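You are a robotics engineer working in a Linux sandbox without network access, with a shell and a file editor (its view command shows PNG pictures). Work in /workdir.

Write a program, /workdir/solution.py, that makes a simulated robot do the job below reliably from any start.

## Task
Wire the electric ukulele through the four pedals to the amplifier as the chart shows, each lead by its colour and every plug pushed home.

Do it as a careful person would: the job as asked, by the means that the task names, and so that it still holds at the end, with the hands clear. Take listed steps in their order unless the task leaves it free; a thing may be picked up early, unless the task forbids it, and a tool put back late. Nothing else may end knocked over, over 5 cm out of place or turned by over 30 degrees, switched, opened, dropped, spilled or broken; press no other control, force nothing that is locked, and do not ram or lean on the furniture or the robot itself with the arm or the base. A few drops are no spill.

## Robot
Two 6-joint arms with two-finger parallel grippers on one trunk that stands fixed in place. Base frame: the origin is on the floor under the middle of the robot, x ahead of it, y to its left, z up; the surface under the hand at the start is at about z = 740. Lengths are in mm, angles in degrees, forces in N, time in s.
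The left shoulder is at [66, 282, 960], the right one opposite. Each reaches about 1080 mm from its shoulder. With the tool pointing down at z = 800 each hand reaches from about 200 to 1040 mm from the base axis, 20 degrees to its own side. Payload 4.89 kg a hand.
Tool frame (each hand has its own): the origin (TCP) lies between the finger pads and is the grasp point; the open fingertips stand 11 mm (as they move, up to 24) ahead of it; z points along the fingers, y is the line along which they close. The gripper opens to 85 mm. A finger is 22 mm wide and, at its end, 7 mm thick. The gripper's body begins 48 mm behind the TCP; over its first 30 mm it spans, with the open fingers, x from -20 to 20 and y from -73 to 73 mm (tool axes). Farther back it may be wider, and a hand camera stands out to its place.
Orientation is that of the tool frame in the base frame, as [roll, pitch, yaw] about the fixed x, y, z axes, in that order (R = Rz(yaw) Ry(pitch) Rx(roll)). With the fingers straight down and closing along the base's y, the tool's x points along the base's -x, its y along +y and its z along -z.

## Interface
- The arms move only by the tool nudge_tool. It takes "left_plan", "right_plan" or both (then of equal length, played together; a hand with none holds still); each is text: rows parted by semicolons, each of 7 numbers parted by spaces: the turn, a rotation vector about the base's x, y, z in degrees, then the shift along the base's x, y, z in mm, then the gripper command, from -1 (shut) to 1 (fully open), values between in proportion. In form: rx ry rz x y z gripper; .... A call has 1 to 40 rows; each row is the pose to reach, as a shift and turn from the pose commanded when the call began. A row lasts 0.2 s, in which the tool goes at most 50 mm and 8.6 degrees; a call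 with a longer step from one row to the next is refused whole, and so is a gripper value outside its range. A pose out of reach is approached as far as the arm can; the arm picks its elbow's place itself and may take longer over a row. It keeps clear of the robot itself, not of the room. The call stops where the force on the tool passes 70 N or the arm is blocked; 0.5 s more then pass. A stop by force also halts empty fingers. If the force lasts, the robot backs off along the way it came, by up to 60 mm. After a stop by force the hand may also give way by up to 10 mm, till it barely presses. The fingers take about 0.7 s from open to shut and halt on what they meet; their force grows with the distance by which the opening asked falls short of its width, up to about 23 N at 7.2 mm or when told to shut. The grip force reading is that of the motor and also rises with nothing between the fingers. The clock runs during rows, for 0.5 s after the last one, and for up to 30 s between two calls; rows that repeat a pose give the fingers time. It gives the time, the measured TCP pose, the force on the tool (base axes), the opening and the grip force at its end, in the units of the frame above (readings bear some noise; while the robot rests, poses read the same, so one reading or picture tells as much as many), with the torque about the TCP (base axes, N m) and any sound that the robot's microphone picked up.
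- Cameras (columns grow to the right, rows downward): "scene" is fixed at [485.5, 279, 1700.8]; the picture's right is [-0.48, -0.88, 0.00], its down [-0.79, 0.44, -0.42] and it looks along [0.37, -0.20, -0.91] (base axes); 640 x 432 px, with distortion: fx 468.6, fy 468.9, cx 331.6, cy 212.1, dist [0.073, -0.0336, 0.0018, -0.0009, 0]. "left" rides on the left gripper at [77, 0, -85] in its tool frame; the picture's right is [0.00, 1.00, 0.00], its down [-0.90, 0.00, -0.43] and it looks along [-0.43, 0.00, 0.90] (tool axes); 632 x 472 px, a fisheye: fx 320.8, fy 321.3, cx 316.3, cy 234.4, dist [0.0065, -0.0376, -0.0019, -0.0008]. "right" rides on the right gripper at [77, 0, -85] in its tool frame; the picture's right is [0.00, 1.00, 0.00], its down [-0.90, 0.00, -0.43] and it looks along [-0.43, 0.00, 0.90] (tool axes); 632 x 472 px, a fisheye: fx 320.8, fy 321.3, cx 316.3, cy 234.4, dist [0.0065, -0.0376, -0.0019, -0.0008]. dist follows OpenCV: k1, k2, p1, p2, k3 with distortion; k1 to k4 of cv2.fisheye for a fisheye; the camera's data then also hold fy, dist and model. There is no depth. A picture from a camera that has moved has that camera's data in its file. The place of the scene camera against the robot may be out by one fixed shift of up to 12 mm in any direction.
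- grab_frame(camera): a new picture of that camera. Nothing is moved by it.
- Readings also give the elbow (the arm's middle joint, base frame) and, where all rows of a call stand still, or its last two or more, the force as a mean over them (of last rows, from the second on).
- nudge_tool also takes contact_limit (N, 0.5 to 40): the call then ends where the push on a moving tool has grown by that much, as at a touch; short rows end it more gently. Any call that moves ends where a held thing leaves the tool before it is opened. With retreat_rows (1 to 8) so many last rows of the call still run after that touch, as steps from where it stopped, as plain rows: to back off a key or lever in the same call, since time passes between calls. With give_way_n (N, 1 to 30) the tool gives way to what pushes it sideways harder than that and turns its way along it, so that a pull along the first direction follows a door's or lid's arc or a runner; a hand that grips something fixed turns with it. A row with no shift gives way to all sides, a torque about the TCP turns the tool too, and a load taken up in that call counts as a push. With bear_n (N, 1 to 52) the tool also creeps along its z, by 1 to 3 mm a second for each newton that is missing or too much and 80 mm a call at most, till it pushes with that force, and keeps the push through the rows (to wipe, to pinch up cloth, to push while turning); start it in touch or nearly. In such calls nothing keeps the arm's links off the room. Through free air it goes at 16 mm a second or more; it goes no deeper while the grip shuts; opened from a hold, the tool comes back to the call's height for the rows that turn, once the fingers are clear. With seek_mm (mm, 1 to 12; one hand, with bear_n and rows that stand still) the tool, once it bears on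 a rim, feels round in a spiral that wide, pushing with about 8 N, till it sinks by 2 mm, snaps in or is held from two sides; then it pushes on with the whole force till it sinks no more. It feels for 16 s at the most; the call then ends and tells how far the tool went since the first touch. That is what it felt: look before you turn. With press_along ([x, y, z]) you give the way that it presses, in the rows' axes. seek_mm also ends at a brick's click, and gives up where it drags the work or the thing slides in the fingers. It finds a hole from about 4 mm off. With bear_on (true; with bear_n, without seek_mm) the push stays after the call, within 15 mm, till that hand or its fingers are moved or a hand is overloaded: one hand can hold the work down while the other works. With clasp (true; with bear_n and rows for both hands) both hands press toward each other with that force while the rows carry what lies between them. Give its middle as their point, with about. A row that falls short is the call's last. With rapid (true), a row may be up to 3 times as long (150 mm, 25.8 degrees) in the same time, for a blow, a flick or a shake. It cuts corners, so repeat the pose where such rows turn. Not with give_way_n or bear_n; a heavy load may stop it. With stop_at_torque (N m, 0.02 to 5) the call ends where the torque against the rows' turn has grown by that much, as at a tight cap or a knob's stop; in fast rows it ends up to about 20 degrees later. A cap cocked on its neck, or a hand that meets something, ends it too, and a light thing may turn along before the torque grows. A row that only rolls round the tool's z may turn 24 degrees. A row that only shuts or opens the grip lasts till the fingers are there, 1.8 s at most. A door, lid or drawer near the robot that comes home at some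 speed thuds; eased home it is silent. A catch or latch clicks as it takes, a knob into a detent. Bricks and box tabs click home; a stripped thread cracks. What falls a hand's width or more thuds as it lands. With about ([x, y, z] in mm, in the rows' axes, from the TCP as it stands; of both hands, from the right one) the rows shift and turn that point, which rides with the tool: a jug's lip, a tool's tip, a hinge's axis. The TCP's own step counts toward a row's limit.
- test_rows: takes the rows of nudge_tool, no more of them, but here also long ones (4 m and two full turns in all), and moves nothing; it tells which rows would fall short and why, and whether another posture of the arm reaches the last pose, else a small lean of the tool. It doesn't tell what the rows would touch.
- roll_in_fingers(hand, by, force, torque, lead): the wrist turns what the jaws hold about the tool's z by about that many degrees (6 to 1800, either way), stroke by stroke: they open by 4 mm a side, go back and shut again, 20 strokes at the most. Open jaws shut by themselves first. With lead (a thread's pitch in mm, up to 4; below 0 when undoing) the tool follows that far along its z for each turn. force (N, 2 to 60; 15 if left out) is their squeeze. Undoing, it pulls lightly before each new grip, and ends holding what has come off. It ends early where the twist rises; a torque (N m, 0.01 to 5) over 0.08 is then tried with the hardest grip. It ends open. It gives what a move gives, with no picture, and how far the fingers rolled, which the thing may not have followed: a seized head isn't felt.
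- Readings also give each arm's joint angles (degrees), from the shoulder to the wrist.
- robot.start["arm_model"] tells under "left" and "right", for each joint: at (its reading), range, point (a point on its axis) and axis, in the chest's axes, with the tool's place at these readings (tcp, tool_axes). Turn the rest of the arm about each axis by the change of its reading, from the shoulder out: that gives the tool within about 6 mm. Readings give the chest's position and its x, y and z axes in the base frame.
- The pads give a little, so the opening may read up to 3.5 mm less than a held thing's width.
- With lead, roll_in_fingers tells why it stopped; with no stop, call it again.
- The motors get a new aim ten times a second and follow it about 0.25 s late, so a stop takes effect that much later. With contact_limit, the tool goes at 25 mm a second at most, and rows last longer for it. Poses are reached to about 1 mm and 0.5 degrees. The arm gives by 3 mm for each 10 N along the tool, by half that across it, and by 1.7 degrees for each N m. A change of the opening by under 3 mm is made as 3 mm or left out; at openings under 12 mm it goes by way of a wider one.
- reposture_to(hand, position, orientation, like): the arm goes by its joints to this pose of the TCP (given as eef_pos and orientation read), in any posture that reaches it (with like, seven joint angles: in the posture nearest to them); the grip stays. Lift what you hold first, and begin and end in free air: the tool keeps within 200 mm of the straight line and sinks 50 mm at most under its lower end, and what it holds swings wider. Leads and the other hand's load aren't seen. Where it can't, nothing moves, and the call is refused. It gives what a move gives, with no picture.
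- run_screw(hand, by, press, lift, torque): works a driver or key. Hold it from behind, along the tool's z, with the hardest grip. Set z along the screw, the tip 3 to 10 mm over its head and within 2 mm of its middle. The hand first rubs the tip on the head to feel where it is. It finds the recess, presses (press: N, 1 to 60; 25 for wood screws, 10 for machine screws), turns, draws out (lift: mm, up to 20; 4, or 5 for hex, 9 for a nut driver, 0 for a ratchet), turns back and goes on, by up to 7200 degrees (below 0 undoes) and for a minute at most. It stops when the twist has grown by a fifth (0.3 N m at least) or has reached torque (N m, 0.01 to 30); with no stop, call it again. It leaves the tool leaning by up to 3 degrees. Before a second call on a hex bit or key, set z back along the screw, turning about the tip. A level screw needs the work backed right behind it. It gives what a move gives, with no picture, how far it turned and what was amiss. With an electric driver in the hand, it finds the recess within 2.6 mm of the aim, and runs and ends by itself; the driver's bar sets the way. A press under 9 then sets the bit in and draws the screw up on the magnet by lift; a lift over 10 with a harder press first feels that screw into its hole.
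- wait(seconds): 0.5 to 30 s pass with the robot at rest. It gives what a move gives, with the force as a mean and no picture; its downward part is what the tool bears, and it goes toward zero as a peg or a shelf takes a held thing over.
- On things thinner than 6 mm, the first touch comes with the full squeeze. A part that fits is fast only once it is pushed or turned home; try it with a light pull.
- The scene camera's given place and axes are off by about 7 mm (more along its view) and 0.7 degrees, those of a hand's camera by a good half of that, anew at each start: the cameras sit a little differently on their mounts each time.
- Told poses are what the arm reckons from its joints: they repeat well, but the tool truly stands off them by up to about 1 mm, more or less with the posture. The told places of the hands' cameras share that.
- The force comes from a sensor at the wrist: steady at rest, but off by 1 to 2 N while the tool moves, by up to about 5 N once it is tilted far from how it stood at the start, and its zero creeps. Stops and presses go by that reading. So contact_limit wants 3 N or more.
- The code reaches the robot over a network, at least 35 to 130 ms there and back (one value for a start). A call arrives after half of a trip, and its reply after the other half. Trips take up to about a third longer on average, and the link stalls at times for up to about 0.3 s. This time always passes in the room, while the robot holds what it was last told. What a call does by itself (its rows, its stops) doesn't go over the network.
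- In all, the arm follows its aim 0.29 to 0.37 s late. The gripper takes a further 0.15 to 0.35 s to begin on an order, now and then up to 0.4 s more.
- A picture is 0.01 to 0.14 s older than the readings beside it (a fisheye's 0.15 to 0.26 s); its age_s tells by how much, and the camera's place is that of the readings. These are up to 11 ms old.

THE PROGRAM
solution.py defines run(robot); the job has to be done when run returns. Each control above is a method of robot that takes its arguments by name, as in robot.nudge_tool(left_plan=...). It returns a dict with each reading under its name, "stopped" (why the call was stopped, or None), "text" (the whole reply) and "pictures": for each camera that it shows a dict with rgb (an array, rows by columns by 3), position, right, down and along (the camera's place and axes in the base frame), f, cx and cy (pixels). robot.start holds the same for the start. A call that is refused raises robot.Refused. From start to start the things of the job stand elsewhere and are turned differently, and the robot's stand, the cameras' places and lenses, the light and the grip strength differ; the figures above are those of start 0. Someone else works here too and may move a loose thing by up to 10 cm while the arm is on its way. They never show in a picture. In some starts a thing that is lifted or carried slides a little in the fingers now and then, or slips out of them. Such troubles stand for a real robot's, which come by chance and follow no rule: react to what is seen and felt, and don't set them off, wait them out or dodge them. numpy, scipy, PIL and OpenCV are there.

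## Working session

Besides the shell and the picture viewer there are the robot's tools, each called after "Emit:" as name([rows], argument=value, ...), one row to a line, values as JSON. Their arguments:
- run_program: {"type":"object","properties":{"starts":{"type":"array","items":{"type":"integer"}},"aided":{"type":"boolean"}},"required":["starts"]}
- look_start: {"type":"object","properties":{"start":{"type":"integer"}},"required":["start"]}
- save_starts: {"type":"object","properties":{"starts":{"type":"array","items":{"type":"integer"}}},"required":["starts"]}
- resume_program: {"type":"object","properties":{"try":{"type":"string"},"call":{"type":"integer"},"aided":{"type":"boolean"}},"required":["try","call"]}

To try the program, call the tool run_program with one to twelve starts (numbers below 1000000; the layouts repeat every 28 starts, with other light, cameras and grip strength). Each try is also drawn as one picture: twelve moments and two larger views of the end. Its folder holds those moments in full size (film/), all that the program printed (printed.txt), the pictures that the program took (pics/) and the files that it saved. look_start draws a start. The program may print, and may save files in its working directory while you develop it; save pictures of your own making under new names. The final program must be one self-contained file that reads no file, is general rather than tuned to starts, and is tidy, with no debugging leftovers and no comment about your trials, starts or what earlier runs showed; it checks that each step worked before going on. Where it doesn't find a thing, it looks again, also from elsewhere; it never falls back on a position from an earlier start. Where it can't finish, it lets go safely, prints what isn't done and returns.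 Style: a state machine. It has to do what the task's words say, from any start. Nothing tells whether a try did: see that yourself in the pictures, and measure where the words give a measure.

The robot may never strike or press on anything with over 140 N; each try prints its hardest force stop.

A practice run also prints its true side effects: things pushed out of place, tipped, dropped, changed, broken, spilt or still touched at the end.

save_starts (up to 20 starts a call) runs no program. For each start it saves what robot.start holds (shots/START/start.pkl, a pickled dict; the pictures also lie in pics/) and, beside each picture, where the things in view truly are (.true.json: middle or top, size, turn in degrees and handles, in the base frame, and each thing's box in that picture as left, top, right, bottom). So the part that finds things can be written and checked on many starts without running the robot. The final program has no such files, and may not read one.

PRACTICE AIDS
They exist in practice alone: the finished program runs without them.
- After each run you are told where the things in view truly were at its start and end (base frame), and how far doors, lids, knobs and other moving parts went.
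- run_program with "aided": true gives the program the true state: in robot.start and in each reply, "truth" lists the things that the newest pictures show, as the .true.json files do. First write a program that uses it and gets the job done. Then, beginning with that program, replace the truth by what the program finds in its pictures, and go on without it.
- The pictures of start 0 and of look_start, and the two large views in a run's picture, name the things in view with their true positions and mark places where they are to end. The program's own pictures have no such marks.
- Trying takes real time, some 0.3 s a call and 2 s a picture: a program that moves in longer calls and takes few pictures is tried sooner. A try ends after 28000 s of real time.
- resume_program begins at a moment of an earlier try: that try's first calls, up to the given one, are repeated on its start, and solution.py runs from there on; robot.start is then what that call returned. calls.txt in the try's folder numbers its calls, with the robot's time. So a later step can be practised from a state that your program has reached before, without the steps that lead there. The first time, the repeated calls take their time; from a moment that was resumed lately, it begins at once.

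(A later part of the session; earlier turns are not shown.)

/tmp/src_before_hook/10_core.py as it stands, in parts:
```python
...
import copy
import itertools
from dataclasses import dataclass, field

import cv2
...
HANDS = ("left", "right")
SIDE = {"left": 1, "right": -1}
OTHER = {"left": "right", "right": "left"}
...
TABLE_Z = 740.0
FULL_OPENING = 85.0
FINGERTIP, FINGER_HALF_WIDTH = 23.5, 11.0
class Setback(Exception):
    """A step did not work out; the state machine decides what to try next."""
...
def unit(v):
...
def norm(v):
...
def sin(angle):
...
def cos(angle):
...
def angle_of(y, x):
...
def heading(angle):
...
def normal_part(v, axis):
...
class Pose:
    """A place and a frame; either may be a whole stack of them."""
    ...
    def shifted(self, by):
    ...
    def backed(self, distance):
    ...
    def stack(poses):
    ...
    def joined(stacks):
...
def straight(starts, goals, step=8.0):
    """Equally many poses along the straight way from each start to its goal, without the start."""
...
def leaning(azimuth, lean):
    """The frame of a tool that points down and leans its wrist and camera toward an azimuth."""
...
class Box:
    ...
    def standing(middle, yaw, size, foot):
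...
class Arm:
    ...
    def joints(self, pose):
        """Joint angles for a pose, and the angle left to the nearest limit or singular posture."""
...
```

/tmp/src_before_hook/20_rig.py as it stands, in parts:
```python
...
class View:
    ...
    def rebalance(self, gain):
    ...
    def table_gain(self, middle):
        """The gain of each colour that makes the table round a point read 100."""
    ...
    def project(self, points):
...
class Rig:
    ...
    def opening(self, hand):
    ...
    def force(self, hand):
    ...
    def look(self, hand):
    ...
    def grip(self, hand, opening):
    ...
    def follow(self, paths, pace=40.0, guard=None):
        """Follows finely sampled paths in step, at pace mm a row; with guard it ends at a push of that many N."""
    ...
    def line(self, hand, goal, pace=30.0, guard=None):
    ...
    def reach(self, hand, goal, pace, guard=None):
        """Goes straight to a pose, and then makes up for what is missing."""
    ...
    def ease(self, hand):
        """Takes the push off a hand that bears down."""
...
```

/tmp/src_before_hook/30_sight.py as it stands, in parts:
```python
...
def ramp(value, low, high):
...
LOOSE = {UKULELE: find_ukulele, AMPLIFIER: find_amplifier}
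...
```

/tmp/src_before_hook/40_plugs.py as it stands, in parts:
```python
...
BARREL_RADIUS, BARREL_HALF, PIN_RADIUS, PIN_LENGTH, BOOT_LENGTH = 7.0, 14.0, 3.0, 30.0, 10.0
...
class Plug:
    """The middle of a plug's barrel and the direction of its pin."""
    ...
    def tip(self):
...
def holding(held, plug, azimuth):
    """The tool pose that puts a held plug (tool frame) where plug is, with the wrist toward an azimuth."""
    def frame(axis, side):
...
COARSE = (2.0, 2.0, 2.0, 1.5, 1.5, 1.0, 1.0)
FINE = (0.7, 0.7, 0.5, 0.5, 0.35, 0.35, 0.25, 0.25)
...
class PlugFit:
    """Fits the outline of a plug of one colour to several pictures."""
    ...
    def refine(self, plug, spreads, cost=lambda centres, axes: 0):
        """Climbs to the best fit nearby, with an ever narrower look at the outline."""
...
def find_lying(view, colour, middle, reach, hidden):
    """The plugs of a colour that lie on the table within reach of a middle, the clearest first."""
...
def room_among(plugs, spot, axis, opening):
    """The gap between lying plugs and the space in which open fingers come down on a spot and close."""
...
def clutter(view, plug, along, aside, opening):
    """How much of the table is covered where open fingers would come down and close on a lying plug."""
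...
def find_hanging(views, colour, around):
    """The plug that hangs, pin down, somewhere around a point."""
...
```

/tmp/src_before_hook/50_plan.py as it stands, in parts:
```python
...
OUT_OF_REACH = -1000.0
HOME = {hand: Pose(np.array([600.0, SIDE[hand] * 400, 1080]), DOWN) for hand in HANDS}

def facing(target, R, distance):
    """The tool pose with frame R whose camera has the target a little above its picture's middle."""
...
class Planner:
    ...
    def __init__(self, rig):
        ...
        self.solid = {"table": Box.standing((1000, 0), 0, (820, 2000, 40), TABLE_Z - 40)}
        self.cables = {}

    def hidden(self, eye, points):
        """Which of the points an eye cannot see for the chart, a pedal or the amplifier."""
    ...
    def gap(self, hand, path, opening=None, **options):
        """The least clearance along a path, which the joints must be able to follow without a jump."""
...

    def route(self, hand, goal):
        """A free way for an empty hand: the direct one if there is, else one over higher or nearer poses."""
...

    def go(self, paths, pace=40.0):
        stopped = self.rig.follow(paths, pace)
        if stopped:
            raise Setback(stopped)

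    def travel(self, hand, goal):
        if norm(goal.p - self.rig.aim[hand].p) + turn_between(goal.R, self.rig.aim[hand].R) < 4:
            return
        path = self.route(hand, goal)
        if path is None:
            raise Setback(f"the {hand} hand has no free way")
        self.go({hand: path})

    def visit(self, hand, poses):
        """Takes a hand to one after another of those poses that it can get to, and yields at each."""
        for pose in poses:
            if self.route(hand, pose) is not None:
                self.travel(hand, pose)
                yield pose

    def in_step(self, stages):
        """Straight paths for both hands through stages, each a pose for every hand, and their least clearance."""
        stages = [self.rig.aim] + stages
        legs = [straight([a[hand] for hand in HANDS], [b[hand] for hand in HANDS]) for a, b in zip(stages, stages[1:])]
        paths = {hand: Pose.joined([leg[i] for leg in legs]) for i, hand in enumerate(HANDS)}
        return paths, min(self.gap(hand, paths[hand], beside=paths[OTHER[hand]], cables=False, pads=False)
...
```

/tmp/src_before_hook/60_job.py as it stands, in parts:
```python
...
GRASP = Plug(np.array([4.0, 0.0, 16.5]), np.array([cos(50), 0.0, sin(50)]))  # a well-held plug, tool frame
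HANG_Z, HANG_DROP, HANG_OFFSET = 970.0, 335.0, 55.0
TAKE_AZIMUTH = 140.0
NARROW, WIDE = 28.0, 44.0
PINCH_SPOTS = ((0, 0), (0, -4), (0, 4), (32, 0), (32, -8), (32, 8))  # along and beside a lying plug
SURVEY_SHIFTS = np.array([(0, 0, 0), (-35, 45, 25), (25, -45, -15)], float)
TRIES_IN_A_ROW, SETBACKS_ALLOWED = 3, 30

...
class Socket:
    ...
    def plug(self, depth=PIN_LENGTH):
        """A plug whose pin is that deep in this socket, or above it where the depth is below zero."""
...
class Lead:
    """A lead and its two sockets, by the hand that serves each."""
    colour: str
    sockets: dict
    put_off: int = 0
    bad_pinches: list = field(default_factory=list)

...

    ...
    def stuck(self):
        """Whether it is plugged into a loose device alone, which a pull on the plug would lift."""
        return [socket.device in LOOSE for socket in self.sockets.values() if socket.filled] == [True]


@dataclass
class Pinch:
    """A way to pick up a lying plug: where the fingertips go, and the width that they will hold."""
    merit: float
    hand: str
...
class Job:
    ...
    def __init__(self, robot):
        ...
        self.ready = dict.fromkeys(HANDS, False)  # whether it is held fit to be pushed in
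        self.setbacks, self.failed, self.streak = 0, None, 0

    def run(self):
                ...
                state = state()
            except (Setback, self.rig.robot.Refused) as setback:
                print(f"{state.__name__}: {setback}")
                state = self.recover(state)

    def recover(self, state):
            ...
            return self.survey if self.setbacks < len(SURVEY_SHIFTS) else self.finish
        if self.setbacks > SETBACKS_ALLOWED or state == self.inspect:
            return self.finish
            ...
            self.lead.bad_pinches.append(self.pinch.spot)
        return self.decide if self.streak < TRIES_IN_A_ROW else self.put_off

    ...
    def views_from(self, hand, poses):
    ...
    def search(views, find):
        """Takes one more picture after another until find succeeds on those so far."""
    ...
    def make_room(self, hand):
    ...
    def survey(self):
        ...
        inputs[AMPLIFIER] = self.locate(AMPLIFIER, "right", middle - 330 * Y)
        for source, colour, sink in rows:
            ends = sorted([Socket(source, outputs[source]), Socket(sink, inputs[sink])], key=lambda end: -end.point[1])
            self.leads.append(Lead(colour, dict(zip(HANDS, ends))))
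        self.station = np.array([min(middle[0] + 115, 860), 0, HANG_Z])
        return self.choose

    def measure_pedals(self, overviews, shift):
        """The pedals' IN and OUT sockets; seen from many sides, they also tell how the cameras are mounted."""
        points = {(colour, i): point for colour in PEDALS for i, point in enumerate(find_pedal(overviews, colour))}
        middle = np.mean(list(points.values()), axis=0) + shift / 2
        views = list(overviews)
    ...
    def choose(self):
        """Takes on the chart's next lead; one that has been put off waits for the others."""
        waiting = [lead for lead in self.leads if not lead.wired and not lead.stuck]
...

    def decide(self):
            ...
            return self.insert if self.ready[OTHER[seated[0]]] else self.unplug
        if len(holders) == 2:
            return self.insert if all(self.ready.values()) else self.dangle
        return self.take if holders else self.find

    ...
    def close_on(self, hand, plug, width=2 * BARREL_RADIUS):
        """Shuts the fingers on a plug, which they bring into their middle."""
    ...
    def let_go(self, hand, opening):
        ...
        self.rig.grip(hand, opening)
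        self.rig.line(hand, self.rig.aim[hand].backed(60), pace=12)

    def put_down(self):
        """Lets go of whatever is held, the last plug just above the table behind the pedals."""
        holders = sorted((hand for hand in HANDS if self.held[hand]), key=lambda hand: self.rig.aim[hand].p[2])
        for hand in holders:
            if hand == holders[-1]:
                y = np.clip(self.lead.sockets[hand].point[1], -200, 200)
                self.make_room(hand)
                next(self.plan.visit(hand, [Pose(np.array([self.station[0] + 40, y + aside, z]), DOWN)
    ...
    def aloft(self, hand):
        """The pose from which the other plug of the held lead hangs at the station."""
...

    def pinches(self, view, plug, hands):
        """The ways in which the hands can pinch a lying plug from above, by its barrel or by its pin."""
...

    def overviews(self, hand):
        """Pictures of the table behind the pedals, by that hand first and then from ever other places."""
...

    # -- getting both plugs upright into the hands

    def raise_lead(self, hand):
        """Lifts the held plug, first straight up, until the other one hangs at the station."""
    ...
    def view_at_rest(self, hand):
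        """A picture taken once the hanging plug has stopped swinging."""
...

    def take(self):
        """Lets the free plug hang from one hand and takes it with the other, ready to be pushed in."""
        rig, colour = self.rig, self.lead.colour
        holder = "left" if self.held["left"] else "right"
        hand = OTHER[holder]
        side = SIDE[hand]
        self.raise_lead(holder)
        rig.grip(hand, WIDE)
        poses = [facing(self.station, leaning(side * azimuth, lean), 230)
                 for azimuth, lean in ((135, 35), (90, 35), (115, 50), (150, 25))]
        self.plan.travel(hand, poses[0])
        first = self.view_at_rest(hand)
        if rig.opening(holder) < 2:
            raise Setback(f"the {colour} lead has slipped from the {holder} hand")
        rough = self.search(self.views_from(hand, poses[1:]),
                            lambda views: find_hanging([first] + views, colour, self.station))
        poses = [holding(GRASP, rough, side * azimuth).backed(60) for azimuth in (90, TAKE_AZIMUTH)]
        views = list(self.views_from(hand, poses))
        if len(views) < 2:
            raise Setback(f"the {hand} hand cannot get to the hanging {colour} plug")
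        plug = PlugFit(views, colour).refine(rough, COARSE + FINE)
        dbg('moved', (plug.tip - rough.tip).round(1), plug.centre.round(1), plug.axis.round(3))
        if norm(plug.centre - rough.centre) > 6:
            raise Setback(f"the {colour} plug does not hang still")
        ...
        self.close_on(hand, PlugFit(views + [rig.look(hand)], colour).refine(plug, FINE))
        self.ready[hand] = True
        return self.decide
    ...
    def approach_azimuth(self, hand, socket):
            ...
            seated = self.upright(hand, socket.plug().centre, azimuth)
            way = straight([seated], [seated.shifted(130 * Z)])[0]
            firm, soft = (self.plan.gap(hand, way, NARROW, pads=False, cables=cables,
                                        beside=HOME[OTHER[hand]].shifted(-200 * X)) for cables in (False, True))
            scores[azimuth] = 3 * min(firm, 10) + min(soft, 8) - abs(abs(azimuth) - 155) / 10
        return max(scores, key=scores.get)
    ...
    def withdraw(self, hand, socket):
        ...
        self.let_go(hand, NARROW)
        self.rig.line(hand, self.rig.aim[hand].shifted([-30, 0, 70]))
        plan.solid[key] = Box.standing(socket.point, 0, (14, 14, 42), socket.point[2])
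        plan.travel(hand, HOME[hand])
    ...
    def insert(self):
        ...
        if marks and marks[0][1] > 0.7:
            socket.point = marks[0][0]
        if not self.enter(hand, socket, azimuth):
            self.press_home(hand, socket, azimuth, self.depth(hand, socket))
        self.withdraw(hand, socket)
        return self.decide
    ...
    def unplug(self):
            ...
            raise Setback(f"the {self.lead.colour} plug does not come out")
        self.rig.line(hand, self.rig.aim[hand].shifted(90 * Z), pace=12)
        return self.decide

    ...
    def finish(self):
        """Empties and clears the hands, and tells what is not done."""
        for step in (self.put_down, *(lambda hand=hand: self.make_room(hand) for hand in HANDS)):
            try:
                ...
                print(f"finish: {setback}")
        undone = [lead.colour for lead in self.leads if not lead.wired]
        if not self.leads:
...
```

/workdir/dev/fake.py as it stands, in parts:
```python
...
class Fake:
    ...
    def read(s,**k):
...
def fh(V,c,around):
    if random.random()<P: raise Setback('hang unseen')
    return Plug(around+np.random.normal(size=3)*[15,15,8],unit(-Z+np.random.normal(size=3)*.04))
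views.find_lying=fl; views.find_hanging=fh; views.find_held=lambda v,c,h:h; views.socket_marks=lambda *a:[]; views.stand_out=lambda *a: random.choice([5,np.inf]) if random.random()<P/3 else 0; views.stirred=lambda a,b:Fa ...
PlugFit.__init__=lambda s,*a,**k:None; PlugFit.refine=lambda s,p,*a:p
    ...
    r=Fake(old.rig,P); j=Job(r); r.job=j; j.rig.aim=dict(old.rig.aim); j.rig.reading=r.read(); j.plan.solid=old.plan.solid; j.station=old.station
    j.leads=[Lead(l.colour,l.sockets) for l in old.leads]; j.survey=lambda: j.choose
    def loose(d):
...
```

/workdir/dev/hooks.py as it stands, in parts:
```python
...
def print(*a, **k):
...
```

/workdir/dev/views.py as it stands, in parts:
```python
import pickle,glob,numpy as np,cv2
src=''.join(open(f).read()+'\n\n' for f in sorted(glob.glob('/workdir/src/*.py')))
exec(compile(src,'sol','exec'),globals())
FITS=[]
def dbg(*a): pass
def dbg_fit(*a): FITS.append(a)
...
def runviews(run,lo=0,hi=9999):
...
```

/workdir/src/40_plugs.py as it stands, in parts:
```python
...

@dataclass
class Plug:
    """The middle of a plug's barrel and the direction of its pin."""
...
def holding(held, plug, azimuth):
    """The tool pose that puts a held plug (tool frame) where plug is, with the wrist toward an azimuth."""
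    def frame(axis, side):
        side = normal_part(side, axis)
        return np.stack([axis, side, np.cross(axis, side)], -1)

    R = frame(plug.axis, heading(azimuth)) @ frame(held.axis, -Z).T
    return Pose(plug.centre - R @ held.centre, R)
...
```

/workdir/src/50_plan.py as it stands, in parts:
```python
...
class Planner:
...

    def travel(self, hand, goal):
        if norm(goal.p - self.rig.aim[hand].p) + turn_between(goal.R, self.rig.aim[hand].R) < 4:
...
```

```bash
cd /workdir; grep -h -E "^moved" runs/01[78]*/log.txt | sed 's/[][]/ /g' | awk '{t=$10; if (t<0) t=-t; printf "%d ", atan2(sqrt($8*$8+$9*$9),t)*57.3}'; echo; grep -n -B6 "hang still" runs/018_start8/log.txt | cut -c1-200; grep -n -m3 -B4 "cannot get" runs/018_start23/log.txt | cut -c1-200
```

```text
2 2 7 9 2 2 11 14 3 14 1 0 2 1 1 0 2 1 2 1 3 0 2 5 6 7 2 3 2 5 1 2 2 5 2 7 1 6 2 3 2 1 2 1 2 1 2 0 2 6 2 0 2 1 2 0 10 1 1 0 2 0 5 4 8 1 0 5 2 4 5 2 10 2 0 4 2 5 2 0 3 2 7 5 5 12 2 1 3 3 3 2 1 2 2 2 4 2 6 11 8 5 2 0 5 16 13 10 9 2 0 4 10 7 2 0 3 5 8 11 1 1 4 10 16 19 16 1 1 3 2 2 6 5 10 20 10 
64-moved [0.1 0.5 0.9] [843.5   9.6 984.3] [ 0.173 -0.024 -0.985]
65-closed left 14.4 [ 3.6 -0.3 15.7] [ 0.64  -0.     0.769]
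66-[207] t=454 real=544 dangle yellow
67-[211] t=464 real=560 take yellow
68-   true hanging ([822.0, -12.0, 974.0], 15) err [ 0.2 -0.  -0.7]
69-moved [ 1.  -6.3  4.4] [823.8 -15.1 987.1] [-0.103 -0.261 -0.96 ]
70:!! [221] take: the yellow plug does not hang still
71-[221] t=476 real=579 take yellow
72-   true hanging ([820.0, -12.0, 974.0], 15) err [ 0.1  0.1 -0.2]
73-moved [-6.9  6.8 -5.4] [818.7  -2.2 977.1] [-0.215 -0.253 -0.943]
74:!! [233] take: the yellow plug does not hang still
75-[233] t=493 real=603 take yellow
76-   true hanging ([823.0, -13.0, 974.0], 15) err [ 0.4 -0.4 -0.4]
77-moved [ 1.1 -6.5  4.6] [825.2 -16.5 987.6] [-0.102 -0.261 -0.96 ]
78:!! [245] take: the yellow plug does not hang still
138-   [420] pop None
139-PULLED None 14.4 [-0.8  0.7 -0.5]
140-[421] t=931 real=1205 take blue
141-   true hanging ([871.0, 3.0, 983.0], 18) err [-0.2 -0.4 -0.2]
142:!! [435] take: the right hand cannot get to the hanging blue plug
143-[435] t=964 real=1253 take blue
144-   true hanging ([871.0, 3.0, 983.0], 18) err [ 0.1 -0.2 -0.3]
145:!! [441] take: the right hand cannot get to the hanging blue plug
146-[441] t=973 real=1263 take blue
147-   true hanging ([871.0, 3.0, 983.0], 18) err [-0.3 -0.8  0. ]
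148:!! [447] take: the right hand cannot get to the hanging blue plug
```

```bash
cd /workdir; cat > /tmp/t2.py <<'E'
from views import *
def cable(plug,L):
    climb=np.arange(30,250,8.0)[:,None]
    return plug.centre+climb*Z-L*(1-np.exp(-climb/L))*(plug.axis+Z)
ims=[]
for run,lo,hi in (('018_start8',211,221),('018_start23',421,436),('018_start23',436,700)):
    V=[v for v in runviews(run,lo,hi) if v.state=='take']
    if hi==700: V=V[-3:]
    far=[v for v in V if norm(v.eye.p-[828,0,970])>215]
    far=[far[0],far[-1]]
    try: p=find_hanging(far,far[0].colour,np.array([828,0,970.]))
    except Setback: continue
    print(run,p,[v.call for v in V])
    for v in far:
        im=draw(v,[p])
        for q in v.project(cable(p,70)): cv2.circle(im,tuple(q.astype(int)),2,(255,0,255),-1)
        ims.append(im)
mont(ims,'/tmp/a.png',2,0.9)
E
dev/py /tmp/t2.py
```

```text
018_start8 Plug(centre=array([823.30003629,  -9.5154043 , 982.91381914]), axis=array([-0.11286567, -0.24394382, -0.96319923])) [213, 215, 217, 219, 221]
018_start23 Plug(centre=array([ 8.69995674e+02, -4.75271096e-01,  9.95135714e+02]), axis=array([-0.07635285, -0.31356594, -0.94649175])) [427, 429, 431, 433, 435]
```

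View /tmp/a.png

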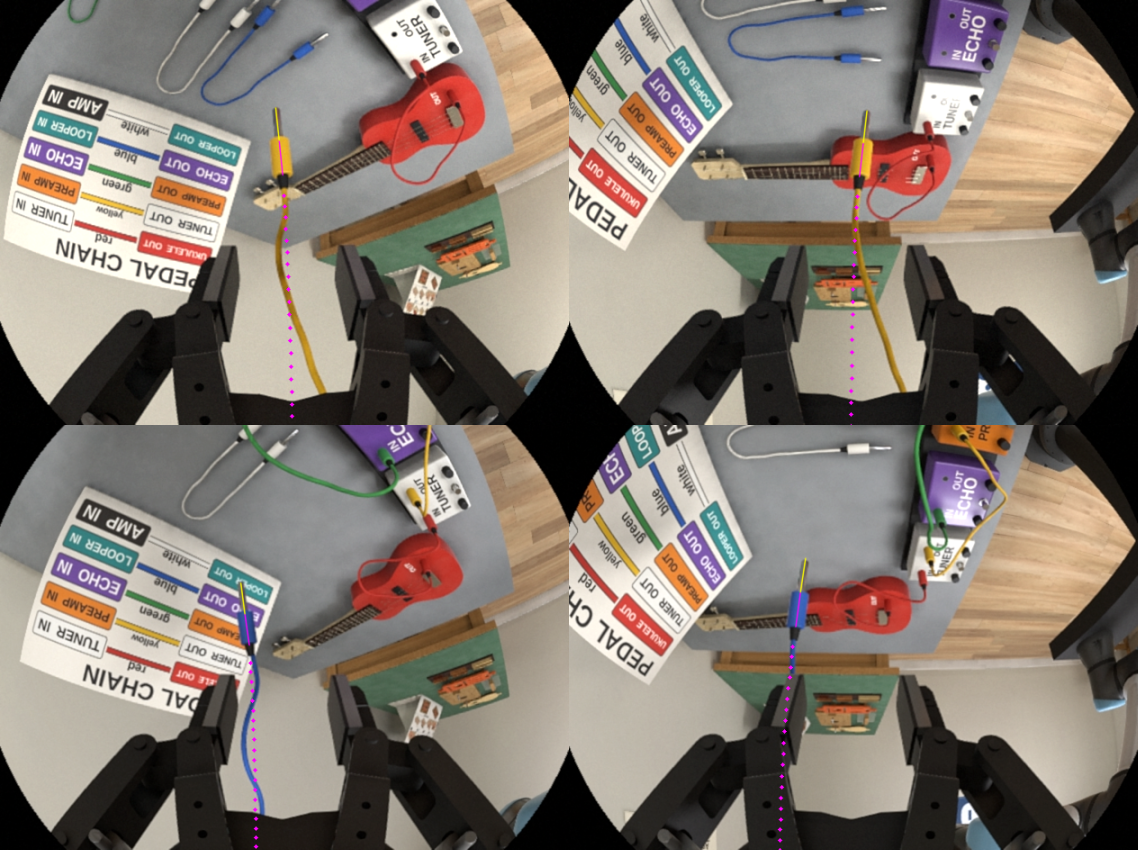

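```bash
cd /workdir; cat > /tmp/t3.py <<'E'
import re,glob,numpy as np
rows=[]
for f in sorted(glob.glob('/workdir/runs/01[5678]*/log.txt')):
    L=open(f).read().split('\n')
    for i,l in enumerate(L):
        if l.startswith('moved'):
            x=[float(a) for a in re.findall(r'-?\d+\.?\d*(?:e-?\d+)?',l)]
            if len(x)<9: continue
            nx=L[i+1]; ax=np.array(x[6:9])
            hand='left' if 'left' in nx else 'right' if 'right' in nx else None
            az=140 if hand=='left' else -140
            tw=np.degrees(np.arcsin(ax[:2]@[np.cos(np.radians(az)),np.sin(np.radians(az))]))
            rows.append((round(tw),round(np.degrees(np.arccos(-ax[2]))),f[14:26],np.round(x[:3],1).tolist(),nx[:80]))
rows.sort(reverse=True)
for r in rows[:22]+rows[-6:]: print(*r)
print(len(rows))
E
python3 /tmp/t3.py
```

```text
/tmp/t3.py:12: RuntimeWarning: invalid value encountered in arcsin
  tw=np.degrees(np.arcsin(ax[:2]@[np.cos(np.radians(az)),np.sin(np.radians(az))]))
Traceback (most recent call last):
  File "/tmp/t3.py", line 13, in <module>
    rows.append((round(tw),round(np.degrees(np.arccos(-ax[2]))),f[14:26],np.round(x[:3],1).tolist(),nx[:80]))
                 ~~~~~^^^^
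ValueError: cannot convert float NaN to integer
```

```bash
cd /workdir; sed -i 's/if len(x)<9: continue/if len(x)!=9 or abs(np.linalg.norm(x[6:9])-1)>.01: continue/' /tmp/t3.py; python3 /tmp/t3.py
```

```text
19 19 018_start8/l [-6.9, 6.8, -5.4] !! [233] take: the yellow plug does not hang still
14 16 018_start8/l [1.1, -6.5, 4.6] !! [245] take: the yellow plug does not hang still
14 16 018_start8/l [1.0, -6.3, 4.4] !! [221] take: the yellow plug does not hang still
13 15 017_start0/l [-0.9, -4.0, -1.4] closed left 13.9 [ 3.7 -0.  16.5] [ 0.639 -0.018  0.769]
12 13 018_start19/ [-0.3, 0.8, 0.3] closed left 14.3 [ 4.2  0.5 15.9] [ 0.645 -0.     0.765]
10 12 018_start27/ [0.1, -0.9, 0.0] closed right 14.4 [ 4.2 -1.1 15.5] [0.617 0.056 0.785]
9 10 018_start23/ [0.1, -0.5, 1.2] closed left 14.4 [ 3.5 -0.1 16.8] [0.644 0.003 0.765]
9 10 017_start0/l [0.7, -0.3, 0.0] closed left 14.4 [ 3.6  0.5 16. ] [ 0.643 -0.01   0.766]
8 14 018_start23/ [0.4, -0.4, 0.6] closed left 14.4 [ 3.7  0.7 15.9] [ 0.65  -0.003  0.76 ]
7 8 018_start27/ [-0.4, -0.0, -0.4] closed right 14.4 [ 3.9  0.6 16.3] [ 0.644 -0.     0.765]
6 11 018_start23/ [-0.1, 1.0, -0.3] closed right 14.4 [ 4.3 -0.6 15.8] [ 0.642 -0.006  0.767]
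6 10 018_start27/ [0.5, -0.3, -0.7] closed left 13.9 [ 4.1  0.1 15.7] [ 0.647 -0.     0.763]
5 21 018_start8/l [0.2, 0.0, -1.2] closed right 14.4 [ 5.1 -1.2 15.3] [0.629 0.028 0.777]
5 9 018_start23/ [-0.5, -0.5, -0.1] closed right 14.4 [ 4.2 -1.5 15.6] [0.639 0.008 0.769]
5 8 018_start27/ [0.1, 1.8, 0.4] closed left 13.9 [ 3.7 -0.2 17. ] [0.646 0.004 0.763]
5 6 017_start34/ [-1.1, -0.9, 0.5] closed right 14.4 [ 3.9  0.6 17.9] [0.646 0.005 0.763]
5 6 017_start26/ [0.3, -0.6, 0.0] closed left 14.4 [ 3.6  0.2 17. ] [ 0.645 -0.001  0.765]
5 5 018_start19/ [-0.2, -0.0, 0.4] closed right 14.3 [ 4.2  0.1 16.2] [0.642 0.01  0.767]
4 8 017_start26/ [-0.5, -1.1, 1.0] closed right 14.0 [ 3.6 -0.1 16. ] [0.64  0.005 0.768]
4 7 018_start19/ [0.1, -0.3, 0.1] closed right 14.3 [ 3.9  0.2 17. ] [0.648 0.005 0.762]
4 4 018_start1/l [-0.1, 1.3, 0.4] closed right 14.0 [ 3.9  0.  16.4] [0.639 0.003 0.769]
3 7 017_start34/ [-0.3, 0.2, -0.5] closed right 14.4 [ 4.7  0.3 16.9] [0.649 0.001 0.761]
-7 11 017_start43/ [0.1, 0.2, 0.0] closed right 14.4 [ 3.7 -0.  16.5] [0.647 0.015 0.762]
-9 11 018_start8/l [-1.0, -2.7, -1.6] closed left 14.1 [ 3.7 -0.3 16.4] [ 0.642 -0.003  0.767]
-9 10 018_start8/l [0.1, 0.5, 0.9] closed left 14.4 [ 3.6 -0.3 15.7] [ 0.64  -0.     0.769]
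-9 9 018_start1/l [1.4, -0.7, 0.9] closed left 14.4 [ 3.8 -0.5 15.8] [0.644 0.001 0.765]
-10 10 018_start8/l [0.2, 0.2, 0.2] closed right 14.4 [ 4.2 -0.  16.6] [0.635 0.007 0.773]
-15 16 018_start23/ [-0.8, -0.6, 0.7] closed right 14.4 [ 4.   0.2 16.2] [0.643 0.009 0.766]
125
```

```bash
cd /workdir; cat > /tmp/ed1.py <<'E'
import re
def sub(path, old, new):
    s=open(path).read(); assert s.count(old)==1,(path,old[:60],s.count(old)); open(path,'w').write(s.replace(old,new))
def between(path,a,b,new):
    s=open(path).read(); i=s.index(a); j=s.index(b,i); open(path,'w').write(s[:i]+new+s[j:])
C,P,J='src/10_core.py','src/50_plan.py','src/60_job.py'
sub(C,"import itertools\n","import itertools\nfrom contextlib import suppress\n")
sub(P,'''HOME = {hand''','''CLEAR_Z = 1000.0  # a tool this high is clear of the wired cables
ESCAPES = ((0, 0, 0), (70, 0, 30), (40, 70, 30), (40, -70, 30), (-70, 0, 30), (130, 0, 30))
HOME = {hand''')
sub(P,"        self.cables = {}\n","        self.cables = {}\n        self.collisions = 0\n")
sub(P,'''        if stopped:
            raise Setback(stopped)
''','''        if stopped:
            self.collisions += "force" in stopped or "blocked" in stopped
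            raise Setback(stopped)

    def rise(self, hand):
        """Lifts a low hand gently from among the cables; where one catches on it, it slips out sideways."""
        rig, start, caught = self.rig, self.rig.aim[hand], False
        if start.p[2] > CLEAR_Z - 50:
            return
        for escape in ESCAPES:
            low = start.shifted(escape)
            high = low.shifted((CLEAR_Z - low.p[2]) * Z)
            path = Pose.joined(straight([rig.aim[hand]], [low]) + straight([low], [high]))
            if self.gap(hand, path, pads=False, cables=False) > -2:
                caught = rig.follow({hand: path}, guard=12)
                if not caught:
                    return
                dbg('CAUGHT', hand, escape, rig.aim[hand].p.round(), rig.force(hand))
                rig.line(hand, start.shifted(min(30, rig.aim[hand].p[2] - start.p[2]) * Z), pace=12)
        dbg('NORISE', hand, caught, start.p.round())
        if caught:
            raise Setback(f"the {hand} hand is caught on a cable")
''')
sub(J,"TRIES_IN_A_ROW, SETBACKS_ALLOWED = 3, 30","TRIES_IN_A_ROW, SETBACKS_ALLOWED, COLLISIONS_ALLOWED = 3, 30, 2")
sub(J,'''    sockets: dict
    put_off''','''    sockets: dict
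    lies_at: float  # its y on the table, infinite where that is not known
    put_off''')
sub(J,'''for socket in self.sockets.values() if socket.filled] == [True]
''','''for socket in self.sockets.values() if socket.filled] == [True]

    def screens(self, other):
        """How much this lead, once wired, would arch between the robot and the place where another lies."""
        right, left = sorted(socket.point[1] for socket in self.sockets.values())
        return ramp(min(other.lies_at - right, left - other.lies_at), -50, 20)
''')
sub(J,'''        self.setbacks, self.failed, self.streak = 0, None, 0
''','''        self.failures = (Setback, robot.Refused)
        self.setbacks, self.failed, self.streak = 0, None, 0
''')
sub(J,'''            except (Setback, self.rig.robot.Refused) as setback:
                print(f"{state''','''            except self.failures as setback:
                print(f"{state''')
sub(J,"if self.setbacks > SETBACKS_ALLOWED or state == self.inspect:","if self.setbacks > SETBACKS_ALLOWED or self.plan.collisions > COLLISIONS_ALLOWED or state == self.inspect:")
between(J,"        for source, colour, sink in rows:","        return self.choose",'''        self.station = np.array([min(middle[0] + 115, 860), 0, HANG_Z])
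        for source, colour, sink in rows:
            ends = [Socket(source, outputs[source]), Socket(sink, inputs[sink])]
            ends.sort(key=lambda end: -end.point[1])
            seen = [plug.centre[1] for view in overviews for plug in self.lying(view, colour)]
            self.leads.append(Lead(colour, dict(zip(HANDS, ends)), np.mean(seen) if seen else np.inf))
''')
between(J,'        """Takes on the chart\'s next lead',"        return self.decide",'''        """Takes on the lead that will be least in the way of the others; one that has been put off waits."""
        waiting = [lead for lead in self.leads if not lead.wired and not lead.stuck]
        if not waiting:
            return self.inspect
        self.lead = min(waiting, key=lambda lead: (
            lead.put_off, sum(lead.screens(other) for other in waiting if other is not lead)))
        self.failed = None
''')
sub(J,'''        if len(holders) == 2:
            return''','''        for hand in holders:
            self.plan.rise(hand)
        if len(holders) == 2:
            return''')
sub(J,'''        self.rig.line(hand, self.rig.aim[hand].backed(60), pace=12)
''','''        self.rig.line(hand, self.rig.aim[hand].backed(80), guard=12)
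        self.plan.rise(hand)
''')
between(J,"    def pinches(self","    def overviews(self",'''    def lying(self, view, colour, around=None, reach=330):
        """The plugs of a colour that a picture shows on the table, behind the pedals unless told where."""
        if around is None:
            around = np.array([self.station[0] + 20, view.eye.p[1]])
        view.rebalance(view.table_gain([self.station[0] + 30, np.clip(view.eye.p[1], -150, 150)]))
        return find_lying(view, colour, around, reach, self.plan.hidden)

    def pinches(self, view, plug, hands):
        """The ways in which the hands can pinch a lying plug from above, by its barrel or by its pin."""
        others = [other for lead in self.leads if not lead.wired
                  for other in self.lying(view, lead.colour, plug.centre, 60) if norm(other.centre - plug.centre) > 8]
        foot = np.r_[plug.centre[:2], max(plug.centre[2] - BARREL_RADIUS, TABLE_Z) + 2]
        for along, aside in PINCH_SPOTS:
            spot = foot + along * normal_part(plug.axis, Z) + aside * np.cross(Z, plug.axis)
            drawback = along / 5 + abs(aside) / 3 + 40 * clutter(view, plug, along, aside, NARROW)
            drawback += 30 * ramp(room_among(others, spot, plug.axis, NARROW), 3, -2)
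            drawback += 20 * sum(norm(spot - place) < 15 for place in self.lead.bad_pinches)
            for hand, lean in itertools.product(hands, (0, -12, 12, 24, 36)):
                R = leaning(angle_of(plug.axis[1], plug.axis[0]), lean)
                pose = Pose(spot - FINGERTIP * R[:, 2] + FINGER_HALF_WIDTH * sin(abs(lean)) * Z, R)
                firm, soft = self.plan.room_above(hand, pose, NARROW, HOME[OTHER[hand]])
                if firm > 4:
                    merit = min(firm, 15) + min(soft, 10) / 2 + SIDE[hand] * spot[1] / 50 - abs(lean) / 4 - drawback
                    yield Pinch(merit, hand, pose, plug, spot, 2 * (PIN_RADIUS if along else BARREL_RADIUS))

    def best(self, pinches):
        if not pinches:
            raise Setback(f"no {self.lead.colour} plug is seen where a hand can take it")
        dbg('pinch', *[(b.hand, round(b.merit, 1), b.plug.centre.round(1), b.width, (b.pose.p - b.plug.centre).round(1)) for b in [max(pinches, key=lambda pinch: pinch.merit)]][0])
        return max(pinches, key=lambda pinch: pinch.merit)

''')
between(J,"    def overviews(self","    # -- getting both",'''    def overviews(self):
        """Pictures of the table behind the pedals, by the nearer hand first and then from ever other places."""
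        hands = HANDS if self.lead.lies_at > 0 else HANDS[::-1]
        for x, y, azimuth, lean in ((20, 130, 180, 15), (90, 60, 120, 0), (-10, 280, 200, 0)):
            for hand in hands:
                self.make_room(hand)
                self.rig.grip(hand, FULL_OPENING)
                middle = np.array([self.station[0] + x, SIDE[hand] * y, TABLE_Z])
                yield from self.views_from(hand, [facing(middle, leaning(SIDE[hand] * azimuth, lean), 330)])
            hands = hands[::-1]

    def find(self):
        """Looks for the lead's plugs on the table and settles how to pick one up."""
        pinches = []
        for count, view in enumerate(self.overviews(), 1):
            for plug in self.lying(view, self.lead.colour):
                pinches += self.pinches(view, plug, HANDS)
            if pinches and (self.best(pinches).merit > 15 or count >= 2 + 2 * self.lead.put_off):
                break
        self.pinch = self.best(pinches)
        return self.pick_up

    def pick_up(self):
        """Looks at the chosen plug from near by, pinches it and lifts it off the table."""
        rig, hand, place = self.rig, self.pinch.hand, self.pinch.plug.centre

        def best_in_sight(views):
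            plugs = self.lying(views[-1], self.lead.colour, place, 70)
            return self.best([pinch for plug in plugs for pinch in self.pinches(views[-1], plug, [hand])])

        self.make_room(hand)
        rig.grip(hand, NARROW)
        poses = [self.pinch.pose.shifted(110 * Z)]
        poses += [facing(place, leaning(azimuth, lean), 240) for azimuth, lean in ((180, -25), (115, 0), (245, 0))]
        self.pinch = pinch = self.search(self.views_from(hand, poses), best_in_sight)
        self.plan.travel(hand, pinch.pose.shifted(110 * Z))
        stopped = rig.line(hand, pinch.pose.shifted(20 * Z), guard=12) or rig.line(hand, pinch.pose, pace=5, guard=8)
        if stopped and norm(rig.aim[hand].p - pinch.pose.p) > 5:
            self.let_go(hand, NARROW)
            raise Setback(f"something is in the way of the {hand} hand's fingers")
        self.close_on(hand, pinch.plug, pinch.width)
        self.plan.rise(hand)
        return self.decide

''')
sub(J,'''    def take(self):''','''    def approach_hanging(self, hand, plug):
        """Brings a hand up to a hanging plug, not from where its cable curves to; gives the side that it comes from."""
        def drawback(azimuth):
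            return 170 * max(0, plug.axis @ heading(azimuth) - 0.1) + abs(abs(azimuth) - TAKE_AZIMUTH) / 10

        plan = self.plan
        for azimuth in sorted(SIDE[hand] * np.arange(60, 221, 20), key=drawback):
            grasp = holding(GRASP, plug, azimuth)
            plan.cables["hanging"] = Box.standing(plug.centre, 0, (20, 20, HANG_DROP), plug.tip[2])
            path = plan.route(hand, grasp.backed(60))
            del plan.cables["hanging"]
            if path is not None and plan.gap(hand, straight([path[-1]], [grasp])[0], cables=False) > 0:
                plan.go({hand: path}, pace=25)
                dbg('azimuth', azimuth, len(path.p))
                return azimuth
        raise Setback(f"the {hand} hand cannot get to the hanging {self.lead.colour} plug")

    def take(self):''')
between(J,'        """Lets the free plug hang from one hand',"        self.ready[hand] = True",'''        """Lets the free plug hang from one hand and takes it with the other, ready to be pushed in."""
        rig, colour = self.rig, self.lead.colour
        holder = "left" if self.held["left"] else "right"
        hand = OTHER[holder]
        self.raise_lead(holder)
        rig.grip(hand, WIDE)
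        poses = [facing(self.station, leaning(SIDE[hand] * azimuth, lean), 230)
                 for azimuth, lean in ((90, 35), (140, 35), (115, 50), (165, 25))]
        self.plan.travel(hand, poses[0])
        views = [self.view_at_rest(hand)]
        if rig.opening(holder) < 2:
            raise Setback(f"the {colour} lead has slipped from the {holder} hand")
        rough = self.search(self.views_from(hand, poses[1:]), lambda later: find_hanging(views + later, colour, self.station))
        azimuth = self.approach_hanging(hand, rough)
        views.append(rig.look(hand))
        plug = PlugFit(views, colour).refine(rough, COARSE + FINE)
        dbg('moved', (plug.tip - rough.tip).round(1), plug.centre.round(1), plug.axis.round(3))
        if norm(plug.centre - rough.centre) > 6:
            raise Setback(f"the {colour} plug does not hang still")
        rig.reach(hand, holding(GRASP, plug, azimuth), pace=12)
        self.close_on(hand, PlugFit(views + [rig.look(hand)], colour).refine(plug, FINE))
''')
sub(J,'''            way = straight([seated], [seated.shifted(130 * Z)])[0]
            firm, soft = (self.plan.gap(hand, way, NARROW, pads=False, cables=cables,
                                        beside=HOME[OTHER[hand]].shifted(-200 * X)) for cables in (False, True))
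''','''            firm, soft = self.plan.room_above(hand, seated, NARROW, HOME[OTHER[hand]].shifted(-200 * X))
''')
sub(P,'''    def route(self''','''    def room_above(self, hand, pose, opening, beside):
        """The clearance on the way straight down to a pose: from firm things, and from the cables too."""
        way = straight([pose], [pose.shifted((CLEAR_Z - pose.p[2]) * Z)], 15)[0]
        way = Pose.joined([Pose.stack([pose]), way])
        return [self.gap(hand, way, opening, pads=False, cables=cables, beside=beside) for cables in (False, True)]

    def route(self''')
sub(J,'''        self.rig.line(hand, self.rig.aim[hand].shifted([-30, 0, 70]))
''','')
sub(J,'''            socket.point = marks[0][0]
''','''            socket.point = marks[0][0]
        elif socket.device in LOOSE and not marks:
            raise Setback(f"the socket for the {self.lead.colour} plug is no longer where it was")
''')
sub(J,'''        self.rig.line(hand, self.rig.aim[hand].shifted(90 * Z), pace=12)
        return''','''        return''')
between(J,"        for step in (self.put_down","        undone =",'''        with suppress(*self.failures):
            self.put_down()
        for hand in HANDS:
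            with suppress(*self.failures):
                self.rig.grip(hand, FULL_OPENING)
                self.plan.rise(hand)
                self.plan.travel(hand, HOME[hand])
''')
E
python3 /tmp/ed1.py && sed -i 's/j.leads=\[Lead(l.colour,l.sockets) for l in old.leads\]/j.leads=[Lead(l.colour,l.sockets,random.uniform(-250,250)) for l in old.leads]/; s/^views.find_lying=fl;/View.table_gain=lambda s,m:1; View.rebalance=lambda s,g:setattr(s,"rgb",np.full((472,632,3),100,np.float32)); views.find_lying=fl;/' dev/fake.py && sed -i 's/^def dbg(\*a): pass/DBG=[]\ndef dbg(*a): DBG.append(a)/' dev/views.py && cat >> dev/fake.py <<'E'
print(collections.Counter(str(a[:2]) for a in views.DBG if a[0] in('azimuth','NORISE','CAUGHT')))
for a in views.DBG:
    if a[0]=='NORISE': print(a)
E
time dev/py fake.py 0 6
```

```text
015_start0 585 31 19
015_start3 584 31 18
015_start10 592 31 17
015_start13 588 31 17
015_start26 585 31 16
015_start43 583 31 16
6 Not done: these leads are not wiC: C, C
30 dangle
30 find
6 finish
288 insert
186 insert: the socket for the C plug is no longer where it was
30 pick_up
60 put_off
114 take
54 unplug
Counter({'dangle': 345, 'insert': 258, 'put_off': 204, 'finish': 204})
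Counter({"('azimuth', np.int64(140))": 60, "('azimuth', np.int64(-140))": 54})
real	1m42.087s
user	1m40.757s
sys	0m1.027s
```

```bash
cd /workdir; cat > /tmp/ed.py <<'E'
def sub(path, old, new):
    s=open(path).read(); assert s.count(old)==1,(path,old[:60],s.count(old)); open(path,'w').write(s.replace(old,new))
def between(path,a,b,new):
    s=open(path).read(); i=s.index(a); j=s.index(b,i); open(path,'w').write(s[:i]+new+s[j:])
C,R,S,G,P,J=['/workdir/src/'+n+'.py' for n in '10_core 20_rig 30_sight 40_plugs 50_plan 60_job'.split()]
E
cp /tmp/ed.py dev/ed.py; cat > /tmp/ed2.py <<'E'
from ed import *
between(J,"    def take(self):","        azimuth = self.approach_hanging",'''    def spot_hanging(self, hand):
        """The hanging plug, and the pictures from several sides in which a hand has found it."""
        poses = [facing(self.station, leaning(SIDE[hand] * azimuth, lean), 230)
                 for azimuth, lean in ((90, 35), (140, 35), (115, 50), (165, 25))]
        self.plan.travel(hand, poses[0])
        first = self.view_at_rest(hand)
        if self.rig.opening(OTHER[hand]) < 2:
            raise Setback(f"the {self.lead.colour} lead has slipped from the {OTHER[hand]} hand")
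        return self.search(self.views_from(hand, poses[1:]), lambda later: (
            find_hanging([first] + later, self.lead.colour, self.station), [first] + later))

    def take(self):
        """Lets the free plug hang from one hand and takes it with the other, ready to be pushed in."""
        rig, colour = self.rig, self.lead.colour
        hand = "right" if self.held["left"] else "left"
        self.raise_lead(OTHER[hand])
        rig.grip(hand, WIDE)
        rough, views = self.spot_hanging(hand)
''')
sub('/workdir/dev/fake.py','views.socket_marks=lambda *a:[]','views.socket_marks=lambda v,m,r:[(m,.9)]*(random.random()>P)')
sub('/workdir/dev/fake.py','unit(-Z+np.random.normal(size=3)*.04)','unit(-Z+np.random.normal(size=3)*random.choice([.04,.04,.15,.5])*[1,1,0])')
E
dev/py /tmp/ed2.py; (dev/py fake.py 0 6 > /tmp/f0.txt &  dev/py fake.py 0.12 12 > /tmp/f1.txt; wait); cat /tmp/f0.txt /tmp/f1.txt
```

```text
015_start0 240 0 7
015_start3 249 1 7
015_start10 244 0 7
015_start13 250 1 7
015_start26 243 1 6
015_start43 247 1 6
6 All leads are wiC.
30 dangle
30 find
6 finish
60 insert
6 inspect
30 pick_up
64 take
4 take: the * hand cannot get to the hanging C plug
Counter({'dangle': 345, 'insert': 258})
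Counter({"('azimuth', np.int64(140))": 28, "('azimuth', np.int64(-140))": 27, "('azimuth', np.int64(160))": 2, "('azimuth', np.int64(-160))": 1, "('azimuth', np.int64(-100))": 1, "('azimuth', np.int64(-180))": 1})
015_start0 290 4 8
015_start3 348 4 9
015_start10 352 7 13
015_start13 317 6 7
015_start26 331 6 9
015_start43 335 7 7
015_start0 303 5 8
015_start3 346 9 10
unreach right False [ 866.  -95. 1000.] [ 866.  -95. 1029.] [ 866.  -95. 1080.] [13. 68.  0. 68. 90. 13.] None
unreach right False [ 866.  -95. 1080.] [ 866.  -95. 1080.] [ 866.  -95. 1080.] [13. 64.  0. 64. 90. 13.] None
unreach right False [ 866.  -95. 1080.] [ 866.  -95. 1080.] [ 814. -130.  965.] [13. 64.  0. 64. 90. 13.] None
015_start10 379 6 9
touch insert -1
015_start13 377 5 9
015_start26 307 4 7
015_start43 344 7 10
12 All leads are wiC.
69 dangle
4 dangle: * the tool
80 find
12 finish
146 insert
14 insert: * the tool
3 insert: the * hand has missed the C plug
1 insert: the C plug has slipped in the * hand
14 inspect
80 pick_up
2 pick_up: no C plug is seen where a hand can take it
14 pick_up: the * hand has missed the C plug
1 put_off
1 reseat
1 reseat: the * hand has missed the C plug
173 take
3 take: * the tool
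9 take: the * hand cannot get to the hanging C plug
18 take: the * hand has missed the C plug
1 touch insert
6 unplug
1 unplug: the * hand has missed the C plug
2 unreach find
1 unreach pick_up
Counter({'dangle': 343, 'insert': 258})
Counter({"('azimuth', np.int64(-140))": 72, "('azimuth', np.int64(140))": 71, "('azimuth', np.int64(-160))": 5, "('azimuth', np.int64(-120))": 4, "('azimuth', np.int64(100))": 4, "('azimuth', np.int64(160))": 3, "('azimuth', np.int64(-100))": 1, "('azimuth', np.int64(180))": 1, "('CAUGHT', 'right')": 1})
```

```bash
cd /workdir; cat > /tmp/ed3.py <<'E'
from ed import *
between(P,"    def room_above(","    def route(",'''    def room_above(self, hand, pose, opening, beside):
        """The clearance on the last of the way straight down to a pose: from firm things, and from the cables too."""
        way = straight([pose.shifted(130 * Z)], [pose], 12)[0]
        return [self.gap(hand, way, opening, pads=False, cables=cables, beside=beside) for cables in (False, True)]

    def within_reach(self, hand, path):
        """The first part of a path, as far as the arm can follow it with ease."""
        easy = self.rig.arms[hand].joints(path)[1] > 3
        return path[:max(1, np.argmin(np.r_[easy, False]))]

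''')
sub(P,"path = Pose.joined(straight([rig.aim[hand]], [low]) + straight([low], [high]))","path = Pose.joined(straight([rig.aim[hand]], [low]) + [self.within_reach(hand, straight([low], [high])[0])])")
sub(P,'''    def travel(self''','''    def back_off(self, hand):
        """Draws an open hand back along its fingers, and then up."""
        pose = self.rig.aim[hand]
        self.rig.follow({hand: self.within_reach(hand, straight([pose], [pose.backed(80)])[0])}, guard=12)
        self.rise(hand)

    def travel(self''')
sub(J,'''        self.rig.line(hand, self.rig.aim[hand].backed(80), guard=12)
        self.plan.rise(hand)
''','''        self.plan.back_off(hand)
''')
sub(J,'''Box.standing(plug.centre, 0, (20, 20, HANG_DROP), plug.tip[2])''','''Box(Pose(plug.centre - 80 * plug.axis, frame_along(plug.axis, X)), np.array([125, 10, 10]))''')
sub(G,'''    def frame(axis, side):
        side = normal_part(side, axis)
        return np.stack([axis, side, np.cross(axis, side)], -1)

    R = frame(plug.axis, heading(azimuth)) @ frame(held.axis, -Z).T''','''    R = frame_along(plug.axis, heading(azimuth)) @ frame_along(held.axis, -Z).T''')
sub(C,'''@dataclass
class Pose:''','''def frame_along(axis, side):
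    """The frame with x along an axis and y toward a side."""
    side = normal_part(side, axis)
    return np.stack([axis, side, np.cross(axis, side)], -1)


@dataclass
class Pose:''')
E
dev/py /tmp/ed3.py; cat > /tmp/t4.py <<'E'
from views import *
job=loadjob('018_start23',430); rig=job.rig; plan=job.plan
class Stop(Exception): pass
plan.go=lambda *a,**k: None
for hand in HANDS:
    o=OTHER[hand]; job.held={hand:None,o:GRASP}; rig.aim[o]=job.aloft(o)
    rig.reading[hand+'_opening']=44; rig.reading[o+'_opening']=14
    rig.aim[hand]=facing(job.station, leaning(SIDE[hand]*140,35),230)
    for tilt in (10,15,20,30,40,55):
        row=[]
        for d in range(0,360,30):
            p=Plug(job.station+[10,0,10],sin(tilt)*heading(SIDE[hand]*d)-cos(tilt)*Z)
            try: row.append(abs(int(job.approach_hanging(hand,p))))
            except Setback: row.append(0)
        print(hand,tilt,row)
E
dev/py /tmp/t4.py
```

```text
left 10 [140, 140, 140, 140, 160, 100, 120, 140, 140, 140, 140, 140]
left 15 [140, 140, 140, 160, 160, 100, 100, 140, 140, 140, 140, 140]
left 20 [140, 140, 140, 160, 140, 120, 100, 120, 140, 140, 140, 140]
left 30 [140, 140, 140, 140, 0, 0, 120, 120, 140, 140, 140, 140]
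left 40 [140, 140, 140, 0, 0, 0, 0, 120, 140, 140, 180, 140]
left 55 [140, 140, 160, 0, 0, 0, 0, 120, 140, 140, 140, 120]
right 10 [140, 140, 140, 140, 160, 100, 120, 140, 140, 140, 140, 140]
right 15 [140, 140, 140, 160, 160, 100, 100, 140, 140, 140, 140, 140]
right 20 [140, 140, 140, 160, 140, 120, 100, 120, 140, 140, 140, 140]
right 30 [140, 140, 140, 140, 0, 0, 120, 120, 140, 140, 140, 140]
right 40 [140, 140, 140, 0, 0, 0, 0, 120, 140, 140, 180, 140]
right 55 [140, 140, 160, 0, 0, 0, 0, 120, 140, 140, 220, 160]
```

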